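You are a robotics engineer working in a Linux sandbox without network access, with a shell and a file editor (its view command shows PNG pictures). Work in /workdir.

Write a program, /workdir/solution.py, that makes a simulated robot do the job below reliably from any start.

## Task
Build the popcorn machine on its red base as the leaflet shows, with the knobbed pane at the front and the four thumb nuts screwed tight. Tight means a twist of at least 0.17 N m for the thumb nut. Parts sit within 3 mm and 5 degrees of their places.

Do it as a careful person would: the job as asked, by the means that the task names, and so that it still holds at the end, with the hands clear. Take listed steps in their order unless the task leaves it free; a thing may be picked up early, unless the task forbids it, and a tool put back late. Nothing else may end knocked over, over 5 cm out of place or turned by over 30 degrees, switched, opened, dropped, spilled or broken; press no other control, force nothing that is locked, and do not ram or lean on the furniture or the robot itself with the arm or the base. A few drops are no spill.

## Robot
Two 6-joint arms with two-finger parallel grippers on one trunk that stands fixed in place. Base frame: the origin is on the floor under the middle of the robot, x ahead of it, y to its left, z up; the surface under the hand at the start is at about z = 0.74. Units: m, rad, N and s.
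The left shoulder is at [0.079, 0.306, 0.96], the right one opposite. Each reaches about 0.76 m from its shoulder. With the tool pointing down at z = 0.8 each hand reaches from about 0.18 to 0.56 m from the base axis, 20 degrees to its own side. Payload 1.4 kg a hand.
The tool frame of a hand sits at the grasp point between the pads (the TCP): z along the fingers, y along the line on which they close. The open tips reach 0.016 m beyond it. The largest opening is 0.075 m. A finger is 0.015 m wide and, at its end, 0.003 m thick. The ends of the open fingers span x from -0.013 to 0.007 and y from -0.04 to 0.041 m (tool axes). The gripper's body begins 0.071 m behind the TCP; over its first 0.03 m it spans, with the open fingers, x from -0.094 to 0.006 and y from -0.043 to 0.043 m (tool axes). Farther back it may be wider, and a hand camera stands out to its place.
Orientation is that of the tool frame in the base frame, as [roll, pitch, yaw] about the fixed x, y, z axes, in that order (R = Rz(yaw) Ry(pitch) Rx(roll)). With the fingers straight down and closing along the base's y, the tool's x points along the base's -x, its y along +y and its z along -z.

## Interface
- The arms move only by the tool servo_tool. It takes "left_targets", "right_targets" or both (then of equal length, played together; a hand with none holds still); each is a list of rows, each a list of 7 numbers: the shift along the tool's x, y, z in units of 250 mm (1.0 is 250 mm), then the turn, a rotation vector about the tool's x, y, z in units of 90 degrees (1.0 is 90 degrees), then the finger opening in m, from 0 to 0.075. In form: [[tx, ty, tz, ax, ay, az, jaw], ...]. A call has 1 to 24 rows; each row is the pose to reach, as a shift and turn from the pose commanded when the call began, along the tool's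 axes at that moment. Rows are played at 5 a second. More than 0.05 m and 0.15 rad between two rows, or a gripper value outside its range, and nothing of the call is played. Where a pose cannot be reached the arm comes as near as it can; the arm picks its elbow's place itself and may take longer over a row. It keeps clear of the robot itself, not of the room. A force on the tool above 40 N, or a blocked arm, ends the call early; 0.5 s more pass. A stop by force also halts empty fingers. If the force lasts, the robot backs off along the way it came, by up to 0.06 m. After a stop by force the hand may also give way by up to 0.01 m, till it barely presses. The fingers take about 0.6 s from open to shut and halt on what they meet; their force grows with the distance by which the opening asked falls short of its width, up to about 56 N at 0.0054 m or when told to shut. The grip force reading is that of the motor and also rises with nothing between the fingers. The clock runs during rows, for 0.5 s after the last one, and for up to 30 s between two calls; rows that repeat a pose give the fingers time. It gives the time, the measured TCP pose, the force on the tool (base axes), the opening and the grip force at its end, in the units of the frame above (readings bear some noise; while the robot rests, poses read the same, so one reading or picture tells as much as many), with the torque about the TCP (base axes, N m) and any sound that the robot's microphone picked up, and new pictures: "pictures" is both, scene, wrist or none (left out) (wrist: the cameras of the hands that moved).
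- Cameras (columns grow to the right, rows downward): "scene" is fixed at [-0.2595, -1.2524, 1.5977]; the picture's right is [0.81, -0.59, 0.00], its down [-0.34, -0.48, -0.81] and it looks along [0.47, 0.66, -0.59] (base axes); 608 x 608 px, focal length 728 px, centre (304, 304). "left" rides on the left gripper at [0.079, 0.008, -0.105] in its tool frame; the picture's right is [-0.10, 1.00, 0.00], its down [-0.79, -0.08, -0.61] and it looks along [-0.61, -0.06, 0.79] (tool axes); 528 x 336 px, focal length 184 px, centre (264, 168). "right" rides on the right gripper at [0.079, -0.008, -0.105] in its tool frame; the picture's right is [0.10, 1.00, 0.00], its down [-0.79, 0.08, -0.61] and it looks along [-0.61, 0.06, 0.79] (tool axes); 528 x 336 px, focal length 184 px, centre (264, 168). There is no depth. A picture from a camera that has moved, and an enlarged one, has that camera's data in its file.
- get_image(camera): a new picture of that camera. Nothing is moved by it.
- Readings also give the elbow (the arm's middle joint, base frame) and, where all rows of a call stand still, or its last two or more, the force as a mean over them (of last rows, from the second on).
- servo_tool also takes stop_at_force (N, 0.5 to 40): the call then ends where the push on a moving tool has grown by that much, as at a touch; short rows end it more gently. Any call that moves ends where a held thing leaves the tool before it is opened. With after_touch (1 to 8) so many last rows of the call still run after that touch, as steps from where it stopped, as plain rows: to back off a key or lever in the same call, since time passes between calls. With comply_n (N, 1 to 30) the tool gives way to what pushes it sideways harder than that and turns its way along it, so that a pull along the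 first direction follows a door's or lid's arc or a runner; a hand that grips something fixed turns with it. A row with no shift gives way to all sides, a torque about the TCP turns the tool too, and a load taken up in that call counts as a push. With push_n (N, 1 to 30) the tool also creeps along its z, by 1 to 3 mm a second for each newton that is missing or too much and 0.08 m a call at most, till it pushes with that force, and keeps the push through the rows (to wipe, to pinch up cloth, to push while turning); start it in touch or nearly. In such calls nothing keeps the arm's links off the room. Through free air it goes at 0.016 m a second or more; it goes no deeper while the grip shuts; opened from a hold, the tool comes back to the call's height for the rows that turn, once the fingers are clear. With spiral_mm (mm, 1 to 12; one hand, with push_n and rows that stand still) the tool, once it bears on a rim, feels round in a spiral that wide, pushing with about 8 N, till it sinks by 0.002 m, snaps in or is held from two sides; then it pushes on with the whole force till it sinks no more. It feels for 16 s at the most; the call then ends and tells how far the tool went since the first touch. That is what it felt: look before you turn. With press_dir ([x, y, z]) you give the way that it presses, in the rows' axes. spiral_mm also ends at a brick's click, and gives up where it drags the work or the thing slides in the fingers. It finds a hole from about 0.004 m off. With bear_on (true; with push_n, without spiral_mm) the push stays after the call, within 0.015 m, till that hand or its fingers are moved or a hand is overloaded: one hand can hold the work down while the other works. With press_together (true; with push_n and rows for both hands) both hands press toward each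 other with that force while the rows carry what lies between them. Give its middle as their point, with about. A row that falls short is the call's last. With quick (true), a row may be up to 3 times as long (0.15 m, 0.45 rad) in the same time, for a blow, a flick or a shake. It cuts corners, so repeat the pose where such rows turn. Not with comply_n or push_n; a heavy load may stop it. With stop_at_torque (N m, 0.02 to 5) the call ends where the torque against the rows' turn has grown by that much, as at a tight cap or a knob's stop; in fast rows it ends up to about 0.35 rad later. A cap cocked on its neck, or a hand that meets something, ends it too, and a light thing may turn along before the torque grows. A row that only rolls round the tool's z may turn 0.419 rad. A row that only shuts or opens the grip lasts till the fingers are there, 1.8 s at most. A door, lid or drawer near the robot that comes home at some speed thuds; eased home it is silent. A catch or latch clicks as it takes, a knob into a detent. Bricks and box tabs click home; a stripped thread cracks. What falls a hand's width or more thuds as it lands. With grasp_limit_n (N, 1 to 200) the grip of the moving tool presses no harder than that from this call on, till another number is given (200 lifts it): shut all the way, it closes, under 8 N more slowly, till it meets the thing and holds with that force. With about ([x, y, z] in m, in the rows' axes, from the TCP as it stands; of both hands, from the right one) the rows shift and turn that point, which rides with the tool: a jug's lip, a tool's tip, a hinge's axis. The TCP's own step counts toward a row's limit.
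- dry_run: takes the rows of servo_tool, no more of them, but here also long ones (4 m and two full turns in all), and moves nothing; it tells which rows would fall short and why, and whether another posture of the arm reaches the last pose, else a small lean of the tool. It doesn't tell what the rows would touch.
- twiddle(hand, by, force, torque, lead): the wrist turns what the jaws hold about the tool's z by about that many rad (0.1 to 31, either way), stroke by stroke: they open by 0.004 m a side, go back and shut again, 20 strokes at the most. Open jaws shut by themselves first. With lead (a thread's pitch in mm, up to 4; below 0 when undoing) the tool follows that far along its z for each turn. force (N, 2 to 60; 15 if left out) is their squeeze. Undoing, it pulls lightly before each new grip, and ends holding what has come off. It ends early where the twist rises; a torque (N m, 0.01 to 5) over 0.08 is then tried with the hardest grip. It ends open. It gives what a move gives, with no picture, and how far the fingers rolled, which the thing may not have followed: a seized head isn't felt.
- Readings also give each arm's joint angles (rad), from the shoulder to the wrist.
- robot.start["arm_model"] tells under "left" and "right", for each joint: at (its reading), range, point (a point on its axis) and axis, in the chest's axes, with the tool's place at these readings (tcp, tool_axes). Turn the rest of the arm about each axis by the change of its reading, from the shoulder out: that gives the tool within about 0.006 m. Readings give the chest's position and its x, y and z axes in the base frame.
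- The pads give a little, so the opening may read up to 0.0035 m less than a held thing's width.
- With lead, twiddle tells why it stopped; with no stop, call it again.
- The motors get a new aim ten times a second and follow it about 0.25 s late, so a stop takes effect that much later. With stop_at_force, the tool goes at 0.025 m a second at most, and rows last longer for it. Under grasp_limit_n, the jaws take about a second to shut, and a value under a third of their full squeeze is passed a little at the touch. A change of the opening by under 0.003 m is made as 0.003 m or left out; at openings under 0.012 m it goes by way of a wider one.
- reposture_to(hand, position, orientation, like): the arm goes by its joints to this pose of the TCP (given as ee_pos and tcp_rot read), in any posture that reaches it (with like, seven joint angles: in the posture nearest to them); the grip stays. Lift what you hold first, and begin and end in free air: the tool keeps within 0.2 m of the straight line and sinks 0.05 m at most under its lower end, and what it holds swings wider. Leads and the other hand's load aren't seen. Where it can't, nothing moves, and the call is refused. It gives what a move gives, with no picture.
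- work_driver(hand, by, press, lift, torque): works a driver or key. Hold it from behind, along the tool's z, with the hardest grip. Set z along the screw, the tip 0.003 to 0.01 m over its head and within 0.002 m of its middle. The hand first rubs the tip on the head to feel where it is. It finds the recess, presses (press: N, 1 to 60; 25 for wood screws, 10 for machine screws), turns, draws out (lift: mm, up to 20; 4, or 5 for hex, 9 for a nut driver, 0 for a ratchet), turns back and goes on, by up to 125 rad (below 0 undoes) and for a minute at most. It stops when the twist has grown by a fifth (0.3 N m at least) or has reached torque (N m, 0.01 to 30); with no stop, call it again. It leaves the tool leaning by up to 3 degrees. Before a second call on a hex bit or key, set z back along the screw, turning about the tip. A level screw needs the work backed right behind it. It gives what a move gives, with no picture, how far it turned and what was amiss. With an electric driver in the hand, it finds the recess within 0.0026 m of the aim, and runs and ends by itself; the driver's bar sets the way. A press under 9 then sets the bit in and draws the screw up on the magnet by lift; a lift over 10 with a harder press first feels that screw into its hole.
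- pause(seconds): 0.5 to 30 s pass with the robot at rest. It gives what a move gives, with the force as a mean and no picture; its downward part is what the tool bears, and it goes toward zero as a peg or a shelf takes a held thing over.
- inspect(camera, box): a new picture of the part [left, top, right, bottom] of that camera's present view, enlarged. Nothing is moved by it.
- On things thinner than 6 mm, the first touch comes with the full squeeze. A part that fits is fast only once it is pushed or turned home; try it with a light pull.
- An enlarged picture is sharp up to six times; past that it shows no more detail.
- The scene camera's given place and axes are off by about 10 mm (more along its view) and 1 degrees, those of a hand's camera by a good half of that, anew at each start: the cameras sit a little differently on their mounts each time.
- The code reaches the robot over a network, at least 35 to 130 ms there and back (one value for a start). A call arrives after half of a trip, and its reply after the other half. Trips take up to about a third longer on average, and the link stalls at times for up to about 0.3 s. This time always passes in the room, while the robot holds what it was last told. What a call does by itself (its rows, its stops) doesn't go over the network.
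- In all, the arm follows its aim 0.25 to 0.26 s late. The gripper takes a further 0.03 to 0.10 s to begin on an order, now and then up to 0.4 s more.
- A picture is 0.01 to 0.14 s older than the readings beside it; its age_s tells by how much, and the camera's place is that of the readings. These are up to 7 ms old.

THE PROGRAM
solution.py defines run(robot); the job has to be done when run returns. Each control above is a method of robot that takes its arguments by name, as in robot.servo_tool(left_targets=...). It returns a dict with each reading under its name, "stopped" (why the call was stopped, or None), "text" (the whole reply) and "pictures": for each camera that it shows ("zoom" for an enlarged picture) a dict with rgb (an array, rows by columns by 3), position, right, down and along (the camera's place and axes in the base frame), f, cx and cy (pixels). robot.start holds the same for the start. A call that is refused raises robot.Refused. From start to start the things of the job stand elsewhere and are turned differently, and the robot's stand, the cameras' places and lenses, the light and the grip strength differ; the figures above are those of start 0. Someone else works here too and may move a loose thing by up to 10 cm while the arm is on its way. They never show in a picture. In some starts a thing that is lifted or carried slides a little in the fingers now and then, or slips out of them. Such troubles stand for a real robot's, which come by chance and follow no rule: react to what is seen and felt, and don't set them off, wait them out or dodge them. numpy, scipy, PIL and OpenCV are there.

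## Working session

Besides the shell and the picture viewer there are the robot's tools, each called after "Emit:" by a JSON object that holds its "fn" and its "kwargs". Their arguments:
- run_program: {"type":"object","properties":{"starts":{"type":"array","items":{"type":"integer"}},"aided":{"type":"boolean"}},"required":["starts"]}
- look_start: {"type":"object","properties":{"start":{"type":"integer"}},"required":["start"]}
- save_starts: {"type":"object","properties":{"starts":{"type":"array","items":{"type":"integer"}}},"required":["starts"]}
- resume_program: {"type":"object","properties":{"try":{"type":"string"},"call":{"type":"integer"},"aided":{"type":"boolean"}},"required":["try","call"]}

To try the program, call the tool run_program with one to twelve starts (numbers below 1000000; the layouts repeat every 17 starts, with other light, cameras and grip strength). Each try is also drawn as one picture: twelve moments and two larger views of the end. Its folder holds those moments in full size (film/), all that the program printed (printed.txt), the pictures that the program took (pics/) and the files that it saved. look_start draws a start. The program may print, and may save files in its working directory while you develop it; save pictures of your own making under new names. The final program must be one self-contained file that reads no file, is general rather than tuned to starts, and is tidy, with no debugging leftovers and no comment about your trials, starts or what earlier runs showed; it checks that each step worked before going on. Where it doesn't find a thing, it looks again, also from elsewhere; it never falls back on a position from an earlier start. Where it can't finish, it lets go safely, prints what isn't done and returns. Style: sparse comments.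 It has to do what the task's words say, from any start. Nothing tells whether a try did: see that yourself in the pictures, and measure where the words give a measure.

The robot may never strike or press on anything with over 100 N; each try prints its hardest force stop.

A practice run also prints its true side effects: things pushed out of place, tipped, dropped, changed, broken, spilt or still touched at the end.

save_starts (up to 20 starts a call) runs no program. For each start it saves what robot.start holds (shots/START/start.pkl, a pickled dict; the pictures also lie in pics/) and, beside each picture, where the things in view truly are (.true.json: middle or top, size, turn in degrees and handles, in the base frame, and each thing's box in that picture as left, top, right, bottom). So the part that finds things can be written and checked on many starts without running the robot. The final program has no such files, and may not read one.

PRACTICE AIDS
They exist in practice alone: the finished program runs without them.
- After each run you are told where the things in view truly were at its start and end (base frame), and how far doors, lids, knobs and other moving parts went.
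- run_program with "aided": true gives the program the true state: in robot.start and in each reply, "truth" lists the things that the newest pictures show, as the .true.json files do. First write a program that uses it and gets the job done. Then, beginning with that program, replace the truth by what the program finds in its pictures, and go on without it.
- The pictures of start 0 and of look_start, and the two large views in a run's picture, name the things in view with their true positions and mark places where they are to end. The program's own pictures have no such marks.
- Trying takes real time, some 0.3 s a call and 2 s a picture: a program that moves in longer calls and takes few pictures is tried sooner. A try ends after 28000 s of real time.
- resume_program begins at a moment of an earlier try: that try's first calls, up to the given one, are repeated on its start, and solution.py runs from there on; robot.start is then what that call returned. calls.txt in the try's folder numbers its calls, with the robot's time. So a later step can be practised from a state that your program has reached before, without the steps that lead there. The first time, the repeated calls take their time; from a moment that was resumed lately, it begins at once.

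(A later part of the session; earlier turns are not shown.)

```bash
cd /workdir && cat src/79_screwing.py src/80_job.py; cat dev/harness.py dev/w_mix.py dev/mix.sh build.sh dev/lg.sh dev/w.sh dev/ed.py
```

```text
# ---------------------------------------------------------------- the thumb nuts

TIGHT = 0.3
NUT_OPENING = 0.037


class Screwing(Fitting):
    def stroke(self, goal, tilt):
        """The longest run of tool poses, at this tilt, that turns a nut at this goal clockwise."""
        place, arm = (self.base.pose() @ goal)[:3, 3], self.right
        tools = tool(place + 0.0205 * Z, bearing(arm, place) - degrees(-150, 150, 7.5), np.full(41, tilt))
        free = self.effort(arm, up(np.array([0, 0.03]))[None] @ tools[:, None]) < 1.0
        free[free] = np.isfinite(self.crowding(arm, up(0.002) @ tools[free][:, None], NUT_OPENING, self.named('nut')))
        return max((tools[i:j] for i, j in np.flatnonzero(np.diff(np.r_[0, free, 0])).reshape(-1, 2)), key=len, default=tools[:0])[:24]

    def stroke_costs(self, goal):
        """For each grip on a nut, how short a stroke it allows."""
        lengths = np.array([len(self.stroke(goal, tilt)) for tilt in TILTS])
        log('strokes', lengths)
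        costs = np.where(lengths > 6, 1.2 * (1 - lengths / max(lengths.max(), 1)) + 0.5 * (TILTS > 0.65), np.inf)
        return np.resize(costs, len(KINDS['nut'].grips))

    def twist(self):
        """The clockwise torque that the right hand exerts about the vertical through its grasp point."""
        arm = self.right
        return -np.linalg.solve(jacobian(arm.q, arm.side), STIFFNESS * (arm.aim - arm.q - arm.sag))[5]

    def start_nut(self, goal, depth):
        """Set the held nut on its stud and give it a first turn."""
        arm, nut = self.right, self.right.held
        tools = self.stroke(goal, np.arccos(-nut.grip[2, 2]) * -np.sign(nut.grip[2, 0]))
        if len(tools) < 5:
            raise Trouble('there is no room to turn the nut')
        poses = goal @ spun(yaw_of(inv(self.base.pose() @ goal) @ tools @ inv(nut.grip)))
        self.approach(up(depth) @ poses[0])
        for _ in range(4):
            seated = up(-0.004) @ self.hover(up(depth + 0.003) @ poses[0], tolerance=0.0012)
            self.bear(between(self.where(), seated, 4), np.linspace(0, -1, 4)[:, None] * Z)
            log('  nut down', diff(self.where(), goal)[:3] * 1000, arm.force())
            rounds = circling(24, 3) * np.linspace(0.4, 1, 24)[:, None]
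            self.bear(pose(0.001 * rounds) @ seated, rounds - 1.5 * Z)
            log('  nut stirred', diff(self.where(), goal)[:3] * 1000, arm.force())
            self.sight(nut)
            miss = (self.where()[:3, 3] - goal[:3, 3] - self.lean(goal[:3, 3])) * (1, 1, 0)
            log('  nut seen', miss * 1000, diff(self.where(), goal)[2] * 1000, self.where()[:2, 2] * 1000)
            if norm(miss) < 0.0012:
                break
        else:
            raise Trouble('the nut missed its stud')
        poses = up(-0.001) @ pose(self.where()[:3, 3] - goal[:3, 3]) @ poses
        arm.grip(0, 2, grasp_limit_n=15)
        self.bear(poses, -2.5 * Z)
        log('  nut turned', diff(self.where(), goal)[:3] * 1000, self.right.force(), round(self.twist(), 3))
        self.let_go(arm, self.base)

    def tighten(self, nut, goal):
        """Turn the nut stroke by stroke; a light grip limits the twist and is raised till the twist is enough."""
        arm, lengths = self.right, [len(self.stroke(goal, tilt)) - 8 * abs(tilt) for tilt in TILTS[:-1]]
        tools = self.stroke(pose(self.lean(goal[:3, 3])) @ goal, TILTS[np.argmax(lengths)])
        arm.jaw = NUT_OPENING
        self.travel(arm, arm.joints(up(0.03) @ tools[0])[0])
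        arm.reach(tools[0], 0.002, 0.006)
        squeeze, twists = 10, []
        for count in range(int(14 * 48 / len(tools))):
            arm.grip(0, 2, grasp_limit_n=squeeze)
            if not nut.kind.least < arm.gap < nut.kind.width + 0.004:
                arm.grip(NUT_OPENING)
                raise Lost(nut)
            arm.steer(tools[1:], -1.5 * Z)
            twists.append(self.twist())
            log('  stroke', count, len(tools), squeeze, round(twists[-1], 3), round(arm.gap * 1000, 1), diff(arm.pose(), tools[-1]) * 1000, (arm.aim - arm.q - arm.sag) * 1000, arm.robot.last['right_ft_torque'], arm.robot.last['right_grip_force'])
            arm.send([arm.q + arm.sag] * 2, NUT_OPENING)
            if count % 4 == 3: probe(self, nut, goal)
            grown = min(twists[-2:]) - np.median(twists[:3])
            if count > 3 and grown > TIGHT:
                break
            if count > 3 and grown > 0.08:
                squeeze = min(squeeze * 1.3, 50)
            arm.steer(tools[-2::-1])
        arm.line(up(0.03) @ arm.pose())
        nut.local = pose(self.lean(goal[:3, 3])) @ goal
        if grown < TIGHT:
            raise Trouble('the nut did not come tight')


# ---------------------------------------------------------------- the job

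ATTEMPTS = 8


class Job(Screwing):
    def seat(self, goal, depth):
        """Fit the held part at its goal, which lies this far below where it first meets its seat."""
        thing, rim = self.right.held, up(depth) @ goal
        self.approach(rim)
        for attempt in range(4):
            if thing.name == 'post':
                started = self.tuck(rim, attempt)
            elif thing.kind.passable:
                started = self.slot(rim, thing.shape.hull[:, 0].max(), min(0.008, depth / 3), (-1) ** attempt, 0.8 * (thing.name == 'sign'))
            else:
                self.hover(up(0.004) @ rim)
                started = True
            if started and self.sink(pose(self.lean(goal[:3, 3]) * (thing.name != 'roof')) @ goal, 1 if thing.kind.level > 0.06 else 4):
                return
            self.bear(between(self.where(), up(0.008) @ rim, 4 + int(depth / 0.01)))
        raise Trouble('the %s did not go in' % thing.name)

    def misfit(self, thing, goal):
        """How far a part on the base is from its goal; under 1 will do."""
        middle = thing.shape.hull[:, 2].max() / 2 * Z
        shift = apply(thing.local, middle) - apply(goal, middle) - self.lean(apply(goal, middle)) * (thing.name != 'roof')
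        askew = wrap(yaw_of(inv(goal) @ thing.local), thing.shape.period) if thing.shape.period and thing.name != 'stirrer' else 0
        guided = thing.kind.level > 0.06 or thing.name in ('nut', 'cup')
        return max(norm(shift[:2]) / (0.004 if guided else 0.0024), shift[2] / 0.0017, -shift[2] / 0.004,
                   norm(thing.local[:2, 2]) / 0.07, abs(askew) / (0.15 if guided else 0.06))

    def install(self, thing, goal, depth):
        if thing.name != 'nut':
            goal = self.fetch(thing, turned(goal, thing.shape.period), depth)
            self.seat(goal, depth)
            self.let_go(self.right, self.base)
        else:
            if thing.carrier is not self.base or norm((thing.local - goal)[:2, 3]) > 0.006:
                self.fetch(thing, turned(goal, 0), depth, self.stroke_costs(goal))
                self.start_nut(goal, depth)
            self.tighten(thing, goal)
        self.sight(thing)
        log('PLACED', thing.name, diff(thing.local, goal) * 1000, round(self.misfit(thing, goal), 2))
        if self.misfit(thing, goal) > 1:
            raise Trouble('the %s does not sit right' % thing.name)
        thing.fitted, thing.goal = True, goal
        if thing.name == 'post':
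            thing.local = goal

    def back_off(self):
        for arm in (self.right, self.left):
            for _ in range(6 if arm.held else 2):
                if self.clearance(arm, arm.q, arm.gap, load=arm.held and (arm.held, arm.held.local))[0] > 0.012:
                    break
                arm.line(up(0.03) @ arm.pose() if arm.held else arm.pose() @ up(-0.03))

    def refind(self, thing):
        """Look for a thing where it was, then round about there, then all over the table."""
        if isinstance(thing.carrier, Arm):
            self.travel(thing.carrier, thing.carrier.joints(up(0.02) @ thing.carrier.pose())[0])
            return
        if thing.dropped:
            below = upright((*thing.pose()[:2, 3], self.table + thing.kind.floor), yaw_of(thing.pose()))
            thing.local, thing.dropped = thing.home if norm((below - thing.home)[:2, 3]) < 0.02 else below, False
        place, pictures = thing.pose()[:3, 3], []
        if thing.carrier is None:
            place = np.r_[place[:2], self.table]
        arms = sorted((self.left, self.right), key=lambda arm: norm(place - shoulder(arm.side)))
        for arm in arms:
            self.rest(arm)
        for arm in arms:
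            try:
                self.view(arm, around(place + 0.05 * Z, 0.03), 0.28, [thing])
            except Trouble:
                continue
            pictures.append(arm.close_up(around(place, 0.13)))
            shot('lost_%d' % Spy.n, pictures[-1])
            shown = self.look(arm, thing, 2 * NUDGED)
            self.rest(arm)
            if shown:
                return
        for shift in (None, 0, 0.15):
            for arm in arms * (shift is not None):
                pictures += self.sweep(arm, shift)
                self.rest(arm)
            score, T = Survey(self, pictures).find(thing.kind, thing=thing)[0]
            log('refind', thing.name, round(score, 2), T is not None and diff(T, thing.pose()) * 1000)
            if score > 0.25:
                thing.put(T)
                return
        raise Trouble('the %s was not found again' % thing.name)

    def persist(self, action, *arguments):
        """Carry a step through, getting clear and looking again whenever it fails."""
        lost = None
        for attempt in range(ATTEMPTS):
            try:
                if attempt:
                    self.back_off()
                if lost:
                    self.refind(lost)
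                    lost = None
                return action(*arguments)
            except (Trouble, ValueError, self.right.robot.Refused) as trouble:
                log('TROUBLE', trouble, where_from(self))
                lost, last = getattr(trouble, 'thing', lost), trouble
        raise Trouble(last)

    def steps(self):
        """The leaflet's steps: part, its place on the base (mm), its turn, and how deep it goes in (mm)."""
        yield from (('pan', (0, 0, -4), 0, 58.5), ('heater', (0, 0, -0.8), 0, 55), ('pot', (0, 0, 20.5), 0, 34),
                    ('stirrer', (0, 0, 24.6), 0, 30), ('lid', (0, 0, 64.5), 0, 4))
        self.persist(self.bring_base)
        sockets = sorted(SOCKETS, key=lambda at: -norm(apply(self.base.pose(), np.r_[at, 0] * MM) - shoulder(-1)))
        yield from (('post', (*at, -27), 0, 27) for at in sockets)
        yield from (('narrow pane', (way * sockets[0][0], 0, 0), PI / 2, 130) for way in (1, -1))
        yield from (('wide pane', (0, 65, 0), 0, 130), ('knobbed pane', (0, -65, 0), 0, 130), ('roof', (0, 0, 130), 0, 17))
        yield from (('nut', (*at, 138), 0, 9) for at in sockets)
        yield from (('cup', (0, 36, 119.7), 0, 18.3), ('sign', (0, -10, 143), 0, 15))

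    def step(self, name, at, yaw, depth):
        thing = min((thing for thing in self.named(name) if not thing.fitted), key=lambda thing: thing.pose()[0, 3])
        goal = upright(np.array(at) * MM, yaw)
        self.mates = [mate for mate in self.things if mate.fitted and mate.name in WOBBLE
                      and mate.distance(apply(self.base.pose() @ goal, thing.shape.hull)).min() < 0.011]
        self.persist(self.install, thing, goal, depth * MM)

    def put_back(self, arm):
        if arm.held:
            self.rest(self.other(arm))
            self.set_down(arm, arm.held.home)

    def withdraw(self):
        """Put down whatever is still held and take both hands away."""
        for action in (self.put_back, self.rest):
            for arm in (self.left, self.right):
                try:
                    self.persist(action, arm)
                except Trouble as trouble:
                    print('While withdrawing:', trouble)


def run(robot):
    job = Job(robot)
    try:
        job.learn()
        for step in job.steps():
            job.step(*step)
    except Trouble as trouble:
        print('Stopped:', trouble)
    job.withdraw()
    left = [thing.name for thing in job.things if thing.kind and not thing.fitted and thing.name != 'base']
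    print('Not done: ' + (', '.join(left) or 'everything') if left or not job.named('nut') else 'The popcorn machine is built.')


# ================================================================ development harness (not part of the program)
import pickle,os,time,sys,traceback
np.set_printoptions(precision=1,suppress=True,linewidth=220)
_log=open('log.txt','w',buffering=1)
def log(*a): print('[%d]'%Spy.n,*a,file=_log)
T0=time.time()
class Spy:
    n=0
    def __init__(s,r): s.r=r;s.start=r.start;s.Refused=r.Refused;s.last=r.start
    def __getattr__(s,name):
        def call(**kw):
            Spy.n+=1
            if time.time()-T0>LIMIT*60: raise TimeoutError('wall limit')
            try: out=getattr(s.r,name)(**kw)
            except s.Refused as e: log('REFUSED',name,e);raise
            odd={k:v for k,v in out.items() if v is not None and not k.startswith(('left_','right_','chest')) and 'joints allow' not in k and 'it has an f' not in k+str(v) and k not in('text','time','pictures','truth') and k not in('camera','stops so far','taken') and not k.startswith('stopped in')}
            if odd: log('  !',name,str(odd)[:300])
            if 'right_ee_pos' in out: s.last=out
            return out
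        return call
os.makedirs('fits',exist_ok=True);FITS=dict(on=True,k=0)
def seen(views,T,prior,score):
    import types;thing=types.SimpleNamespace(name=next((n for n,k in KINDS.items() if k.shape is views[0][0]),'frame')+'/'+views[0][1].arm.name[0])
    FITS['k']+=1;name='%04d_%d'%(Spy.n,FITS['k']);ims=[]
    log('   fit',name,thing.name,'%.2f'%score,'%.2f'%colour_match(views[0],T),diff(T,prior)*1000)
    if not FITS['on']: return
    for shape,p,screens in views:
        im=p.rgb.copy()
        for u,v in edge_points(shape,T,p,screens,6)[1]: cv2.circle(im,(int(u*16),int(v*16)),9,(0,255,255),-1,cv2.LINE_AA,4)
        ims.append(im[::-1,::-1,::-1])
    cv2.imwrite('fits/%s.jpg'%name,np.hstack(ims))
    pickle.dump((thing.name,T,prior,score,[(p.rgb,p.f,p.centre,p.T,p.tool,p.jaw,p.arm.grey,[(s.solids,s.opaque,T,g) for s,T,g in sc]) for _,p,sc in views]),open('fits/%s.pkl'%name,'wb'))
def save(job,tag):
    def ref(c): return None if c is None else ('arm',c.name) if isinstance(c,Arm) else ('thing',job.things.index(c))
    things=[dict({k:v for k,v in vars(t).items() if k not in('shape','kind','carrier')},carrier=ref(t.carrier),shape=None if t.kind else vars(t.shape)) for t in job.things]
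    arms={a.name:dict({k:v for k,v in vars(a).items() if k not in('robot','held')},held=ref(a.held)) for a in(job.left,job.right)}
    rest={k:v for k,v in vars(job).items() if k not in('things','left','right','body','base','robot','mates')}
    pickle.dump((Spy.n,things,arms,rest,job.left.robot.start),open('cp_%s.pkl'%tag,'wb'));log('CHECKPOINT',tag,'time %.0f'%job.left.robot.last['time'])
def restore(cls,robot,path):
    n,things,arms,rest,start=pickle.load(open(path,'rb'));Spy.n=n;robot.start=start;job=cls(robot);vars(job).update(rest)
    for d in things:
        t=Thing(d['name'],None,None);vars(t).update(d);job.things.append(t)
        if d['shape'] is None: t.kind=KINDS[t.name];t.shape=t.kind.shape
        else: t.kind=None;t.shape=Shape();vars(t.shape).update(d['shape'])
    def deref(c): return c and(getattr(job,c[1]) if c[0]=='arm' else job.things[c[1]])
    for t in job.things: t.carrier=deref(t.carrier)
    for k,d in arms.items(): a=getattr(job,k);vars(a).update(d);a.held=deref(a.held)
    job.base=job.named('base')[0];return job
TN={'popcorn machine base':'base','steel pan':'pan','heater ring':'heater','popping pot':'pot','brass stirrer':'stirrer','popping pot lid':'lid','corner post':'post','serving pane':'knobbed pane','machine roof':'roof','popcorn sign':'sign','kernel cup':'cup','thumb nut':'nut'}
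def truth(robot,cameras=('scene',),raw=False):
    out=[]
    for c in cameras: out+=robot.get_image(camera=c).get('truth') or []
    if raw: log(out)
    return out
def shot(name,*pics): cv2.imwrite(name+'.png',np.hstack([p.rgb[::-1,::-1,::-1] for p in pics]))
def guarded(path,body):
    def run(robot):
        robot=Spy(robot);job=restore(Job,robot,'/workdir/runs/'+path) if path else Job(robot)
        try: body(job,robot)
        except Exception: log(traceback.format_exc())
    return run
def scene(robot,name):
    r=robot.get_image(camera='scene');cv2.imwrite('%s.jpg'%name,r['pictures']['scene']['rgb'][...,::-1]);return r.get('truth') or []
def where_from(job):
    tb=traceback.extract_tb(sys.exc_info()[2]);scene(job.left.robot,'trouble_%04d'%Spy.n);save(job,'trouble_%04d'%Spy.n)
    return '>'.join(f.name for f in tb)+':%d'%tb[-1].lineno
def probe(job,nut,goal):
    try:
        nut.local=pose((*nut.local[:2,3],min(nut.local[2,3],.146)));job.sight(nut);log('  PROBE',diff(nut.local,goal)[:3]*1000)
    except Trouble as t: log('  PROBE',t)
START=int(os.getcwd().split('start')[-1])
def check(job,robot,tag):
    try:
        tr=scene(robot,'after_%s'%tag)
        b=[t for t in tr if 'machine base' in t['name']]
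        if not b: return
        B=upright(np.array(b[0]['centre']),np.radians(b[0]['yaw']))
        log('TRUTH',tag,[(TN.get(t['name'],t['name']),(apply(inv(B),np.array(t['centre']))*1000+(0,-3,2)).round().tolist(),t.get('tilt')) for t in tr if t is not b[0] and norm(np.array(t['centre'][:2])-B[:2,3])<.13 and t['centre'][2]>.79])
    except Exception: log(traceback.format_exc())
def clock(robot): return 'wall %.0f cpu %.0f sim %.0f'%(time.time()-T0,time.process_time(),robot.last['time'])
def body(job,robot):
    log('START',time.strftime('%X'))
    if not job.things: job.learn();save(job,'learn')
    order=MODES.get(START,range(20));gen=job.steps();steps=[next(gen) for _ in range(5)]
    for k in order:
        if k>=5 and len(steps)==5: log('DRAG',clock(robot));steps+=list(gen);save(job,'drag')
        if k=='x': continue
        step=steps[k]
        if k in(6,7,8) and START in PAIR:
            ps=sorted(steps[6:9],key=lambda s:s[1][0]!=steps[5][1][0]);step=ps[k-6]
        if step[0]=='nut' and not job.named('roof')[0].fitted: step=('nut',(*steps[5][1][:2],138),0,9)
        log('STEP',k,step,clock(robot))
        try: job.step(*step)
        except Trouble as t:
            log('GAVE UP',k,t);job.withdraw()
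            if step[0] in('post','roof'): break
        save(job,'%d'%k);check(job,robot,k)
    job.withdraw();log('END',clock(robot))
run=guarded(None,body)
#!/bin/bash
# dev/mix.sh 'LIMIT=..;MODES={};PAIR=()'
cd /workdir; cp dev/w_mix.py dev/_w.py; echo "$1" >> dev/_w.py; ./build.sh _w.py
#!/bin/bash
# ./build.sh [wrapper.py] : concatenates src (and the development harness and a wrapper) into solution.py
cd /workdir; cat src/*.py > solution.py
if [ -n "$1" ]; then cat dev/harness.py dev/$1 >> solution.py; fi
python -m py_compile solution.py && wc -l < solution.py
#!/bin/bash
# dev/lg.sh RUN [pattern] : short log of each start
for r in /workdir/runs/$1*; do echo == $(basename $r); grep -E "${2:-TROUBLE|PLACED|refind|!|REFUSED|Error|Trouble|END|not seen|drag plan|relay|pass|base }" $r/log.txt | grep -v "   fit" | cut -c1-${3:-170}; done
#!/bin/bash
# dev/w.sh RUNDIR from to : log lines between two calls
awk -v a=$2 -v b=$3 '{n=substr($1,2,length($1)-2)+0; if(substr($1,1,1)=="[" && n>=a && n<=b) print}' /workdir/runs/$1*/log.txt | cut -c1-${4:-150}
def sub(f,a,b):
    import glob
    f=glob.glob('/workdir/src/%s*'%f)[0] if '/' not in f else f
    s=open(f).read();assert s.count(a)==1,(f,a,s.count(a));open(f,'w').write(s.replace(a,b))
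def cut(f,a,b,new):
    """replace from the start of a up to the start of b"""
    import glob
    f=glob.glob('/workdir/src/%s*'%f)[0] if '/' not in f else f
    s=open(f).read();assert s.count(a)==1,(f,a,s.count(a));i=s.index(a);j=s.index(b,i+1) if b else len(s);open(f,'w').write(s[:i]+new+s[j:])
```

```bash
cd /workdir && cp -r src src_bak6 && grep -n "STEP 13" runs/030_start17/log.txt; awk '/STEP 13/{f=1} f' runs/030_start17/log.txt | grep -v "   fit" | cut -c1-190 | head -70
```

```text
242:[360] STEP 13 ('roof', (0, 0, 130), 0, 17) wall 705 cpu 111 sim 549
[360] STEP 13 ('roof', (0, 0, 130), 0, 17) wall 705 cpu 111 sim 549
[360] direct roof 3.61
[360] relay roof right 4.83 [ 496.9 -612.1  737.4] [  0. -10.  27.] [ 0.6  0.  -0.8]
[369] CHECKPOINT trouble_0369 time 567
[369] TROUBLE the roof is not where it was persist>install>fetch>pick>grasp:1436
[370] view right 0.25 0.38 0.0
[374] view left 0.58 0.96 0.0
[380] refind roof 0.63 [ 31.  -86.1  -0.3   2.9  -4.   13.7]
[380] direct roof inf
[380] relay roof right 4.0 [ 492.8 -626.3  737.4] [  0. -10.  27.] [ 0.8  0.  -0.6]
[389] gap roof 15.8
[392] CHECKPOINT trouble_0392 time 614
[392] TROUBLE the right arm is held back persist>install>fetch>relay>pick>reach:773
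[392] direct roof inf
[393] CHECKPOINT trouble_0393 time 614
[393] TROUBLE the roof could not be brought within reach persist>install>fetch:1558
[393] direct roof inf
[393] relay roof right 2.96 [ 485.1 -616.7  737.4] [  0. -10.  27.] [ 0.8  0.  -0.6]
[401] direct roof 2.1
[414] gap roof 15.8
[420] view left 0.32 0.99 0.0
[429]    sight [-0.9 -1.5  0.4  1.5  1.8  0.3] [ 0.1  0.3 -0.3  6.2 -1.5  1. ] [ 2.5  2.7  0.3  0.3 -0.4  0.1]
[429]    leans [array([0.2, 0.3]), array([-0.5,  0.4]), array([-0.3,  0.6]), array([-0.9,  0.2])]
[429] hover [-1.9 -1.5  1.  -3.7 10.  -0.8]
[434]    sight [ 0.9 -0.9 -0.1  0.6 -0.6  0.2] [ 0.  -0.1  0.1 -3.3  1.5 -0.4] [ 1.6  3.6  0.3 -0.4  0.2  0.1]
[434]    leans [array([0.5, 0.7]), array([-0.7,  0.7]), array([-0.2,  0.9]), array([-1.2,  0.3])]
[434] hover [-0.5 -1.1  3.6  0.2 -1.3 -0.9]
[439]    sight [-0.3 -0.1  0.1 -0.2 -0.1  0.2] [ 0.  -0.  -0.  -0.1 -0.7  0.1] [ 2.   3.5 -0.  -0.2 -0.2 -0.1]
[439]    leans [array([0.8, 1.1]), array([-0.8,  0.8]), array([-0.2,  1.2]), array([-1.9,  0.4])]
[439] hover [ 0.7 -0.  -1.2 -2.9  1.8 -3.9]
[440]   sunk [ 4.2 -3.7 18.1  9.8 -0.4  1.5]
[441]   sunk [ 4.2 -2.1 17.9  9.2  2.8 -4.8]
[442]   sunk [ 4.4 -1.6 17.7 11.9  5.2 -4.1]
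[443]   sunk [ 3.9 -1.7 17.7 11.9  5.2 -0.8]
[449]    sight [-0.2  0.  -0.3  0.6  0.3  0.2] [-0.3  0.   0.   0.8 10.5  2.7] [ 2.7  3.5  0.6  0.6 -1.  -0.2]
[449]    leans [array([0.9, 1.7]), array([-0.8,  2. ]), array([-0.5,  1.7]), array([-2. ,  0.4])]
[449] hover [  0.5  -0.1  -2.3 -13.3  -8.5   1.3]
[450]   sunk [ 4.4 -1.5 18.4 10.8  2.   1.2]
[451]   sunk [ 4.3 -2.1 18.2  5.   4.2 -0.6]
[452]   sunk [  4.1  -4.   17.8   3.6   7.2 -11.5]
[453]   sunk [ 4.  -3.2 17.9  2.5  5.9 -0.3]
[459]    sight [ 0.2  0.  -0.2 -1.  -1.   0.2] [ 0.  -0.2  0.1 -7.3  3.9 -0.5] [ 2.9  3.4  0.6  0.2  0.1 -0.1]
[459]    leans [array([1.3, 2. ]), array([-0.8,  2.4]), array([-0.3,  1.9]), array([-2.5,  0.5])]
[459] hover [-0.3  0.2  1.7  1.6 -3.3 -6.3]
[460]   sunk [ 3.2 -4.4 18.   4.3  1.2  6. ]
[461]   sunk [ 1.6 -4.5 18.4  3.7  2.7  2.9]
[462]   sunk [ 4.9 -4.1 17.9  3.   2.1 -6. ]
[463]   sunk [ 4.6 -4.6 17.8  3.   2.2 -5.9]
[469]    sight [ 0.2 -0.2  0.3  0.4  0.1  0.2] [-0.2  0.   0.1 -0.8  3.6  0.1] [ 2.9  3.9  0.3  0.2  0.2 -0.1]
[469]    leans [array([1.9, 2.2]), array([-0.8,  2.8]), array([-0.2,  2.1]), array([-2.3,  0.5])]
[469] hover [-0.1 -0.3  0.5 -1.  -0.4  0.9]
[470]   sunk [ 4.3 -2.6 18.6  6.8 -0.5  4.3]
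[471]   sunk [ 3.7 -4.7 18.2 -1.2 -0.3  4.1]
[472]   sunk [ 5.9 -4.9 18.3  2.2 -2.9  1. ]
[473]   sunk [ 6.3 -4.1 18.2  0.4  1.2 -4. ]
[475] CHECKPOINT trouble_0475 time 741
[475] TROUBLE the roof did not go in persist>install>seat:2009
[476] direct roof 1.08
[479] view left 0.34 0.93 0.01
[487]    sight [ 0.8  0.5  0.   0.5 -0.5 -0.1] [ 0.2  0.2 -0.1  1.9  2.5  1.5] [ 1.6  3.4  0.2 -0.   0.2 -0.7]
[487]    leans [array([1.5, 2.3]), array([-0.9,  2.3]), array([0.5, 2. ]), array([-1.3,  0.6])]
[487] hover [ 0.7  0.   1.3 -3.  -1.7  3. ]
[492]    sight [ 0.4  0.3 -0.1 -0.4  0.5  0.1] [ 0.   0.   0.   1.7 -1.9  0.3] [ 1.3  3.1  0.5  1.2  0.8 -0.3]
[492]    leans [array([1.6, 2.4]), array([-0.9,  1.8]), array([0.9, 2.1]), array([-0.7,  0.6])]
[492] hover [ 1.  -0.5 -1.7 -3.7 -2.4  1.9]
[493]   sunk [ 4.  -2.6 17.5 10.  -0.1  0.8]
[494]   sunk [ 4.8 -2.9 17.4  6.2  3.  -3.2]
[495]   sunk [ 5.  -3.7 17.1  2.7  0.5  0.4]
[496]   sunk [ 4.2 -3.  17.1  1.8  2.6  2.5]
[502]    sight [-0.3  0.   0.   0.3  0.1 -0.1] [-0.1  0.   0.  -1.3  3.8  0.3] [1.6 3.3 0.5 0.6 0.6 0.1]
```

```bash
cd /workdir && for s in 19 22; do echo == $s; awk '/STEP 13/{f=1} /STEP 14|STEP 18/{f=0} f' runs/030_start$s/log.txt | grep -v "   fit" | cut -c1-190 | head -30; done
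```

```text
== 19
[332] STEP 13 ('roof', (0, 0, 130), 0, 17) wall 673 cpu 106 sim 538
[332] direct roof 1.32
[341] gap roof 15.7
[347] view left 0.28 0.92 0.0
[356]    sight [ 1.4 -1.1 -0.5  1.4 -1.   0.8] [ 0.  -0.3 -0.1 -2.6 -0.4 -1.4] [-0.2  1.7 -0.2 -7.3  3.3  0.2]
[356]    leans [array([0.5, 0.4]), array([-0.3,  0.6]), array([0.2, 0. ]), array([-1.9,  0.1])]
[356] hover [ 0.7 -0.6  0.1  6.9 -6.1 -6.2]
[361]    sight [ 0.7 -0.4  0.1  0.3 -0.4 -0.3] [-0.  -0.1  0.   0.   0.7  0.4] [-0.7  1.8 -0.3 -7.3  3.8 -0.9]
[361]    leans [array([0.6, 0.6]), array([-0.3,  1.8]), array([ 1.5, -0.9]), array([-3.6,  0.1])]
[361] hover [-0.8 -1.5  1.1 -3.6 -4.1  1.6]
[362]   sunk [-4.7 -1.8  9.1 -5.8 18.7 -9. ]
[363]   sunk [-8.   1.1  5.8  6.  38.3 11.3]
[364]   sunk [-7.3 -0.1  4.4  1.1 38.3 13.4]
[365]   sunk [-7.6 -0.4  3.9  1.3 36.2 11.2]
[371]    sight [ 0.4 -0.1 -0.4 -0.5 -0.7  0.2] [ -0.6  -1.5   0.6 -69.1  28.1  -1.1] [-0.5  1.5 -0.4 -7.   4.1 -0.4]
[371]    leans [array([1.5, 0.4]), array([-0.6,  2. ]), array([ 1.7, -0.9]), array([-4.1,  0.1])]
[371] hover [ -0.    0.3   2.8  -5.6 -64.3   1.5]
[376]    sight [ 0.1 -0.4 -0.4  0.   0.2 -0.4] [ 0.   0.1 -0.   0.2 -0.2  0.2] [-0.4  1.8 -0.1 -7.3  3.9 -0.3]
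[376]    leans [array([1.9, 0.6]), array([-0.6,  2.1]), array([ 2.2, -1.2]), array([-4.5,  0.1])]
[376] hover [  1.7  -0.2  -1.6  -4.6 -13.1  -1.7]
[377]   sunk [-6.1 -1.3 11.2 -5.9 54.5 -6.9]
[378]   sunk [-0.7 -1.8  2.2  3.5 -1.2 -1.3]
[379]   sunk [-1.2 -1.4  1.7 -0.   5.9 -2.2]
[385]    sight [-2.   2.3  2.3 -1.4 -1.6  0.4] [-0.2 -1.2  0.8 -3.1  2.3  0.1] [-0.6  2.  -0.1 -5.   4.  -0.7]
[385]    leans [array([1.1, 2. ]), array([1.1, 1. ]), array([ 1.3, -1.4]), array([-4.5,  0.1])]
[385] PLACED roof [ 1.5  1.8  0.2 -3.1  3.  -2.5] 1.0
[386] CHECKPOINT trouble_0386 time 631
[386] TROUBLE the roof does not sit right persist>install:2033
[387] direct roof 1.38
[396] gap roof 15.7
== 22
[385] STEP 13 ('roof', (0, 0, 130), 0, 17) wall 740 cpu 98 sim 599
[385] direct roof inf
[385] relay roof right 3.6 [ 419.7 -696.4  738.7] [  0. -10.  27.] [ 0.6  0.  -0.8]
[394] gap roof 15.8
[404] direct roof 3.15
[404] relay roof right 3.73 [ 414.5 -692.2  738.7] [  0. -10.  27.] [ 0.6  0.  -0.8]
[416] gap roof 15.8
[426] direct roof 2.48
[439] gap roof 15.8
[445] view left 0.33 1.0 0.0
[453]    sight [-0.6 -2.   0.8  1.4 -0.5 -1. ] [ 0.1  0.2 -0.  -0.5  2.5  1.2] [-2.   1.8 -0.5 -3.1  6.2 -3. ]
[453]    leans [array([0. , 0.2]), array([ 0.1, -0.3]), array([0.1, 1. ]), array([0.2, 0.6])]
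[453] hover [-3.7 -0.5  2.2  1.4  6.6  0.5]
[458]    sight [ 0.3 -0.7 -0.3  0.2 -0.1 -0.9] [ 0.  -0.   0.1 -1.2  0.5 -0.6] [-2.5  2.3 -0.2 -2.3  5.4 -1.5]
[458]    leans [array([0. , 0.2]), array([ 0.1, -0.3]), array([0.9, 1.4]), array([0.2, 1.1])]
[458] hover [-3.4  0.3  2.3  3.3  6.4  0.3]
[463]    sight [ 0.  -0.1 -0.1 -0.2 -0.4 -0.2] [-0.  -0.   0.1  0.1  0.2 -0.1] [-2.5  2.1 -0.3 -2.1  5.2 -1.3]
[463]    leans [array([0.1, 0.1]), array([ 0.2, -0.4]), array([1.3, 1.5]), array([0.3, 1.3])]
[463] hover [-2.2 -0.5  1.6  3.4  5.   0.8]
[468]    sight [-0.1  0.1 -0.1 -0.1  0.7  0.1] [-0.   0.  -0.1  0.6 -0.8 -0.3] [-2.4  2.4 -0.4 -2.6  5.3 -1.3]
[468]    leans [array([0.3, 0.6]), array([ 0.1, -0.2]), array([1.8, 1.6]), array([0.4, 1.3])]
[468] hover [-0.6 -1.6  0.6 -0.9  0.3 -0.3]
[469]   sunk [ 1.1 -0.3  1.8  0.4  8.1 -3.8]
[470]   sunk [-0.7 -1.1  1.4  2.4  6.2  1.1]
[476]    sight [-0.4  0.5 -0.1 -1.4  0.5 -0. ] [-0.4  0.5 -0.1 -3.2  6.1  0.4] [-2.4  1.7 -0.6 -3.7  4.2 -2.8]
[476]    leans [array([0.5, 0.8]), array([-0.7,  0.2]), array([1.3, 1.3]), array([0.6, 1.8])]
[476] PLACED roof [-0.5 -1.1  1.4 -2.4  2.9  1.5] 0.82
[476] CHECKPOINT 13 time 727
[477] TRUTH 13 [('post', [-81.0, 64.0, 59.0], 0), ('post', [-80.0, -65.0, 59.0], 0), ('post', [79.0, 65.0, 59.0], 0), ('post', [81.0, -64.0, 59.0], 0), ('roof', [2.0, -1.0, 144.0], 0)]
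```

```bash
cd /workdir && grep -h "REFUSED" runs/029*/log.txt runs/030*/log.txt | cut -c1-330 | sed 's/^\[[0-9]*\] //' | sort | uniq -c | sort -rn | head -12; echo; grep -h "  ! " runs/029*/log.txt runs/030*/log.txt | cut -c1-260 | sed 's/^\[[0-9]*\] //; s/[0-9.]\+/N/g' | sort | uniq -c | sort -rn | head -20; ls runs/030_start18 | grep -v "^cp_\|^after\|^trouble"; grep -B6 -A3 "steps farther" runs/030*/log.txt | cut -c1-200 | head -30
```

```text
      2 REFUSED servo_tool row 1 steps farther than a row can; nothing moved
      2 REFUSED reposture_to it found no way there; nothing moved

     38   ! servo_tool {'right hand out of reach, approached as far as the arm can': 'row N (row N: the arm would meet the other arm; short by N m and N rad)'}
      5   ! servo_tool {'stopped': 'stopped in row N (right hand): the held thing left the tool; the commanded pose is now the measured one'}
      2   ! servo_tool {'left hand out of reach, approached as far as the arm can': 'row N (row N: the arm would meet the other arm; short by N m and N rad)'}
      1   ! servo_tool {'the right forearm leant on something, up to N N': ''}
      1   ! servo_tool {'right hand out of reach, approached as far as the arm can': 'row N (row N: joint N at its end (N is at the shoulder); short by N m and N rad)'}
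      1   ! servo_tool {'heard': 'thud'}
calls.txt
film
film.png
fits
log.txt
lost_114.png
lost_119.png
lost_267.png
lost_271.png
lost_342.png
lost_346.png
lost_415.png
lost_420.png
lost_490.png
lost_494.png
lost_563.png
lost_568.png
lost_638.png
lost_642.png
pics
printed.txt
solution.py
runs/030_start18/log.txt-[236]    leans [array([-0.3,  0.9])]
runs/030_start18/log.txt-[236]   nut seen [-0.1 -0.1  0. ] 6.49779309878562 [-8.8 15.5]
runs/030_start18/log.txt-[238]   nut turned [-0.4 -0.4  5.1] [-0.9 -0.5 -1.2] 2.719
runs/030_start18/log.txt-[247]   ! servo_tool {'right hand out of reach, approached as far as the arm can': 'row 17 (row 17: the arm would meet the other arm; short by 0.0 m and 0.087 rad)'}
runs/030_start18/log.txt-[247]   stroke 0 19 10 0.96 24.2 [ -2.7  -1.5  -1.5  14.6  13.  225.6] [ 5.1 12.8 -6.8 -2.3  5.3  1.7] [0.11, -0.02, 0.12] 10.8
runs/030_start18/log.txt-[249]   ! servo_tool {'right hand out of reach, approached as far as the arm can': 'row 1 (row 1: the arm would meet the other arm; short by 0.004 m and 0.087 rad)'}
runs/030_start18/log.txt:[251] REFUSED servo_tool row 1 steps farther than a row can; nothing moved
runs/030_start18/log.txt-[252] CHECKPOINT trouble_0252 time 410
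runs/030_start18/log.txt:[252] TROUBLE row 1 steps farther than a row can; nothing moved persist>install>tighten>steer>send>call>call>_answer:54
runs/030_start18/log.txt-[253]   ! servo_tool {'right hand out of reach, approached as far as the arm can': 'row 4 (row 4: the arm would meet the other arm; short by 0.004 m and 0.0 rad)'}
runs/030_start18/log.txt-[254]   ! servo_tool {'the right forearm leant on something, up to 7 N': ''}
runs/030_start18/log.txt-[258]   ! servo_tool {'heard': 'thud'}
--
runs/030_start22/log.txt-[640]   nut seen [-0.5  0.2  0. ] 6.052950476508334 [14.1  9. ]
runs/030_start22/log.txt-[642]   nut turned [-0.7 -1.4  5.5] [ 0.4 -0.3 -2.8] 0.54
runs/030_start22/log.txt-[644]   ! servo_tool {'right hand out of reach, approached as far as the arm can': 'row 1 (row 1: the arm would meet the other arm; short by 0.005 m and 0.0 rad)'}
runs/030_start22/log.txt-[650]   ! servo_tool {'right hand out of reach, approached as far as the arm can': 'row 17 (row 17: the arm would meet the other arm; short by 0.0 m and 0.07 rad)'}
runs/030_start22/log.txt-[650]   stroke 0 19 10 -0.061 24.1 [ -4.3  -1.5  -3.6  -9.8  12.9 345.6] [  3.  -15.2  -6.3   2.5   1.5   4.5] [0.02, 0.04, 0.14] 14.0
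runs/030_start22/log.txt-[652]   ! servo_tool {'right hand out of reach, approached as far as the arm can': 'row 1 (row 1: the arm would meet the other arm; short by 0.003 m and 0.105 rad)'}
runs/030_start22/log.txt:[654] REFUSED servo_tool row 1 steps farther than a row can; nothing moved
runs/030_start22/log.txt-[655] CHECKPOINT trouble_0655 time 1004
runs/030_start22/log.txt:[655] TROUBLE row 1 steps farther than a row can; nothing moved persist>install>tighten>steer>send>call>call>_answer:54
runs/030_start22/log.txt-[656]   ! servo_tool {'right hand out of reach, approached as far as the arm can': 'row 3 (row 3: the arm would meet the other arm; short by 0.005 m and 0.0 rad)'}
runs/030_start22/log.txt-[657]   ! servo_tool {'right hand out of reach, approached as far as the arm can': 'row 1 (row 1: the arm would meet the other arm; short by 0.007 m and 0.0 rad)'}
runs/030_start22/log.txt-[665]   stroke 0 19 10 5.301 24.3 [-4.1  2.3 -1.1 11.5  9.7 12.7] [  2.   34.7 -29.9  23.3  10.5  16. ] [-0.02, 0.03, 0.1] 9.5
```

```bash
cd /workdir
python - <<'E'
import json,glob
for k in range(17):
    f=glob.glob('/workdir/shots/%d/pics/*scene*.true.json'%k)[0]
    t=json.load(open(f)); t=t if isinstance(t,list) else t.get('things',t)
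    print(k,[(x['name'][:12],x.get('yaw'),x.get('tilt')) for x in t if any(w in x['name'] for w in('sign','pane','rack'))])
E
```

```text
0 [('wide pane', -90.0, 0), ('narrow pane', -90.0, 0), ('narrow pane', -90.0, 0), ('serving pane', -90.0, 0), ('popcorn sign', -90.0, 0)]
1 [('wide pane', -90.0, 0), ('narrow pane', -90.0, 0), ('narrow pane', -90.0, 0), ('serving pane', -90.0, 0), ('popcorn sign', -90.0, 0)]
2 [('wide pane', -90.0, 0), ('narrow pane', -90.0, 0), ('narrow pane', -90.0, 0), ('serving pane', -90.0, 0), ('popcorn sign', -90.0, 0)]
3 [('wide pane', -90.0, 0), ('narrow pane', -90.0, 0), ('narrow pane', -90.0, 0), ('serving pane', -90.0, 0), ('popcorn sign', -90.0, 0)]
4 [('wide pane', -90.0, 0), ('narrow pane', -90.0, 0), ('narrow pane', -90.0, 0), ('serving pane', -90.0, 0), ('popcorn sign', -90.0, 0)]
5 [('wide pane', -90.0, 0), ('narrow pane', -90.0, 0), ('narrow pane', -90.0, 0), ('serving pane', -90.0, 0), ('popcorn sign', -90.0, 0)]
6 [('wide pane', -90.0, 0), ('narrow pane', -90.0, 0), ('narrow pane', -90.0, 0), ('serving pane', -90.0, 0), ('popcorn sign', -90.0, 0)]
7 [('wide pane', -90.0, 0), ('narrow pane', -90.0, 0), ('narrow pane', -90.0, 0), ('serving pane', -90.0, 0), ('popcorn sign', -90.0, 0)]
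8 [('wide pane', -90.0, 0), ('narrow pane', -90.0, 0), ('narrow pane', -90.0, 0), ('serving pane', -90.0, 0), ('popcorn sign', -90.0, 0)]
9 [('wide pane', -90.0, 0), ('narrow pane', -90.0, 0), ('narrow pane', -90.0, 0), ('serving pane', -90.0, 0), ('popcorn sign', -90.0, 0)]
10 [('wide pane', -90.0, 0), ('narrow pane', -90.0, 0), ('narrow pane', -90.0, 0), ('serving pane', -90.0, 0), ('popcorn sign', -90.0, 0)]
11 [('wide pane', -90.0, 0), ('narrow pane', -90.0, 0), ('narrow pane', -90.0, 0), ('serving pane', -90.0, 0), ('popcorn sign', -90.0, 0)]
12 [('wide pane', -90.0, 0), ('narrow pane', -90.0, 0), ('narrow pane', -90.0, 0), ('serving pane', -90.0, 0), ('popcorn sign', -90.0, 0)]
13 [('wide pane', -90.0, 0), ('narrow pane', -90.0, 0), ('narrow pane', -90.0, 0), ('serving pane', -90.0, 0), ('popcorn sign', -90.0, 0)]
14 [('wide pane', -90.0, 0), ('narrow pane', -90.0, 0), ('narrow pane', -90.0, 0), ('serving pane', -90.0, 0), ('popcorn sign', -90.0, 0)]
15 [('wide pane', -90.0, 0), ('narrow pane', -90.0, 0), ('narrow pane', -90.0, 0), ('serving pane', -90.0, 0), ('popcorn sign', -90.0, 0)]
16 [('wide pane', -90.0, 0), ('narrow pane', -90.0, 0), ('narrow pane', -90.0, 0), ('serving pane', -90.0, 0), ('popcorn sign', -90.0, 0)]
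```

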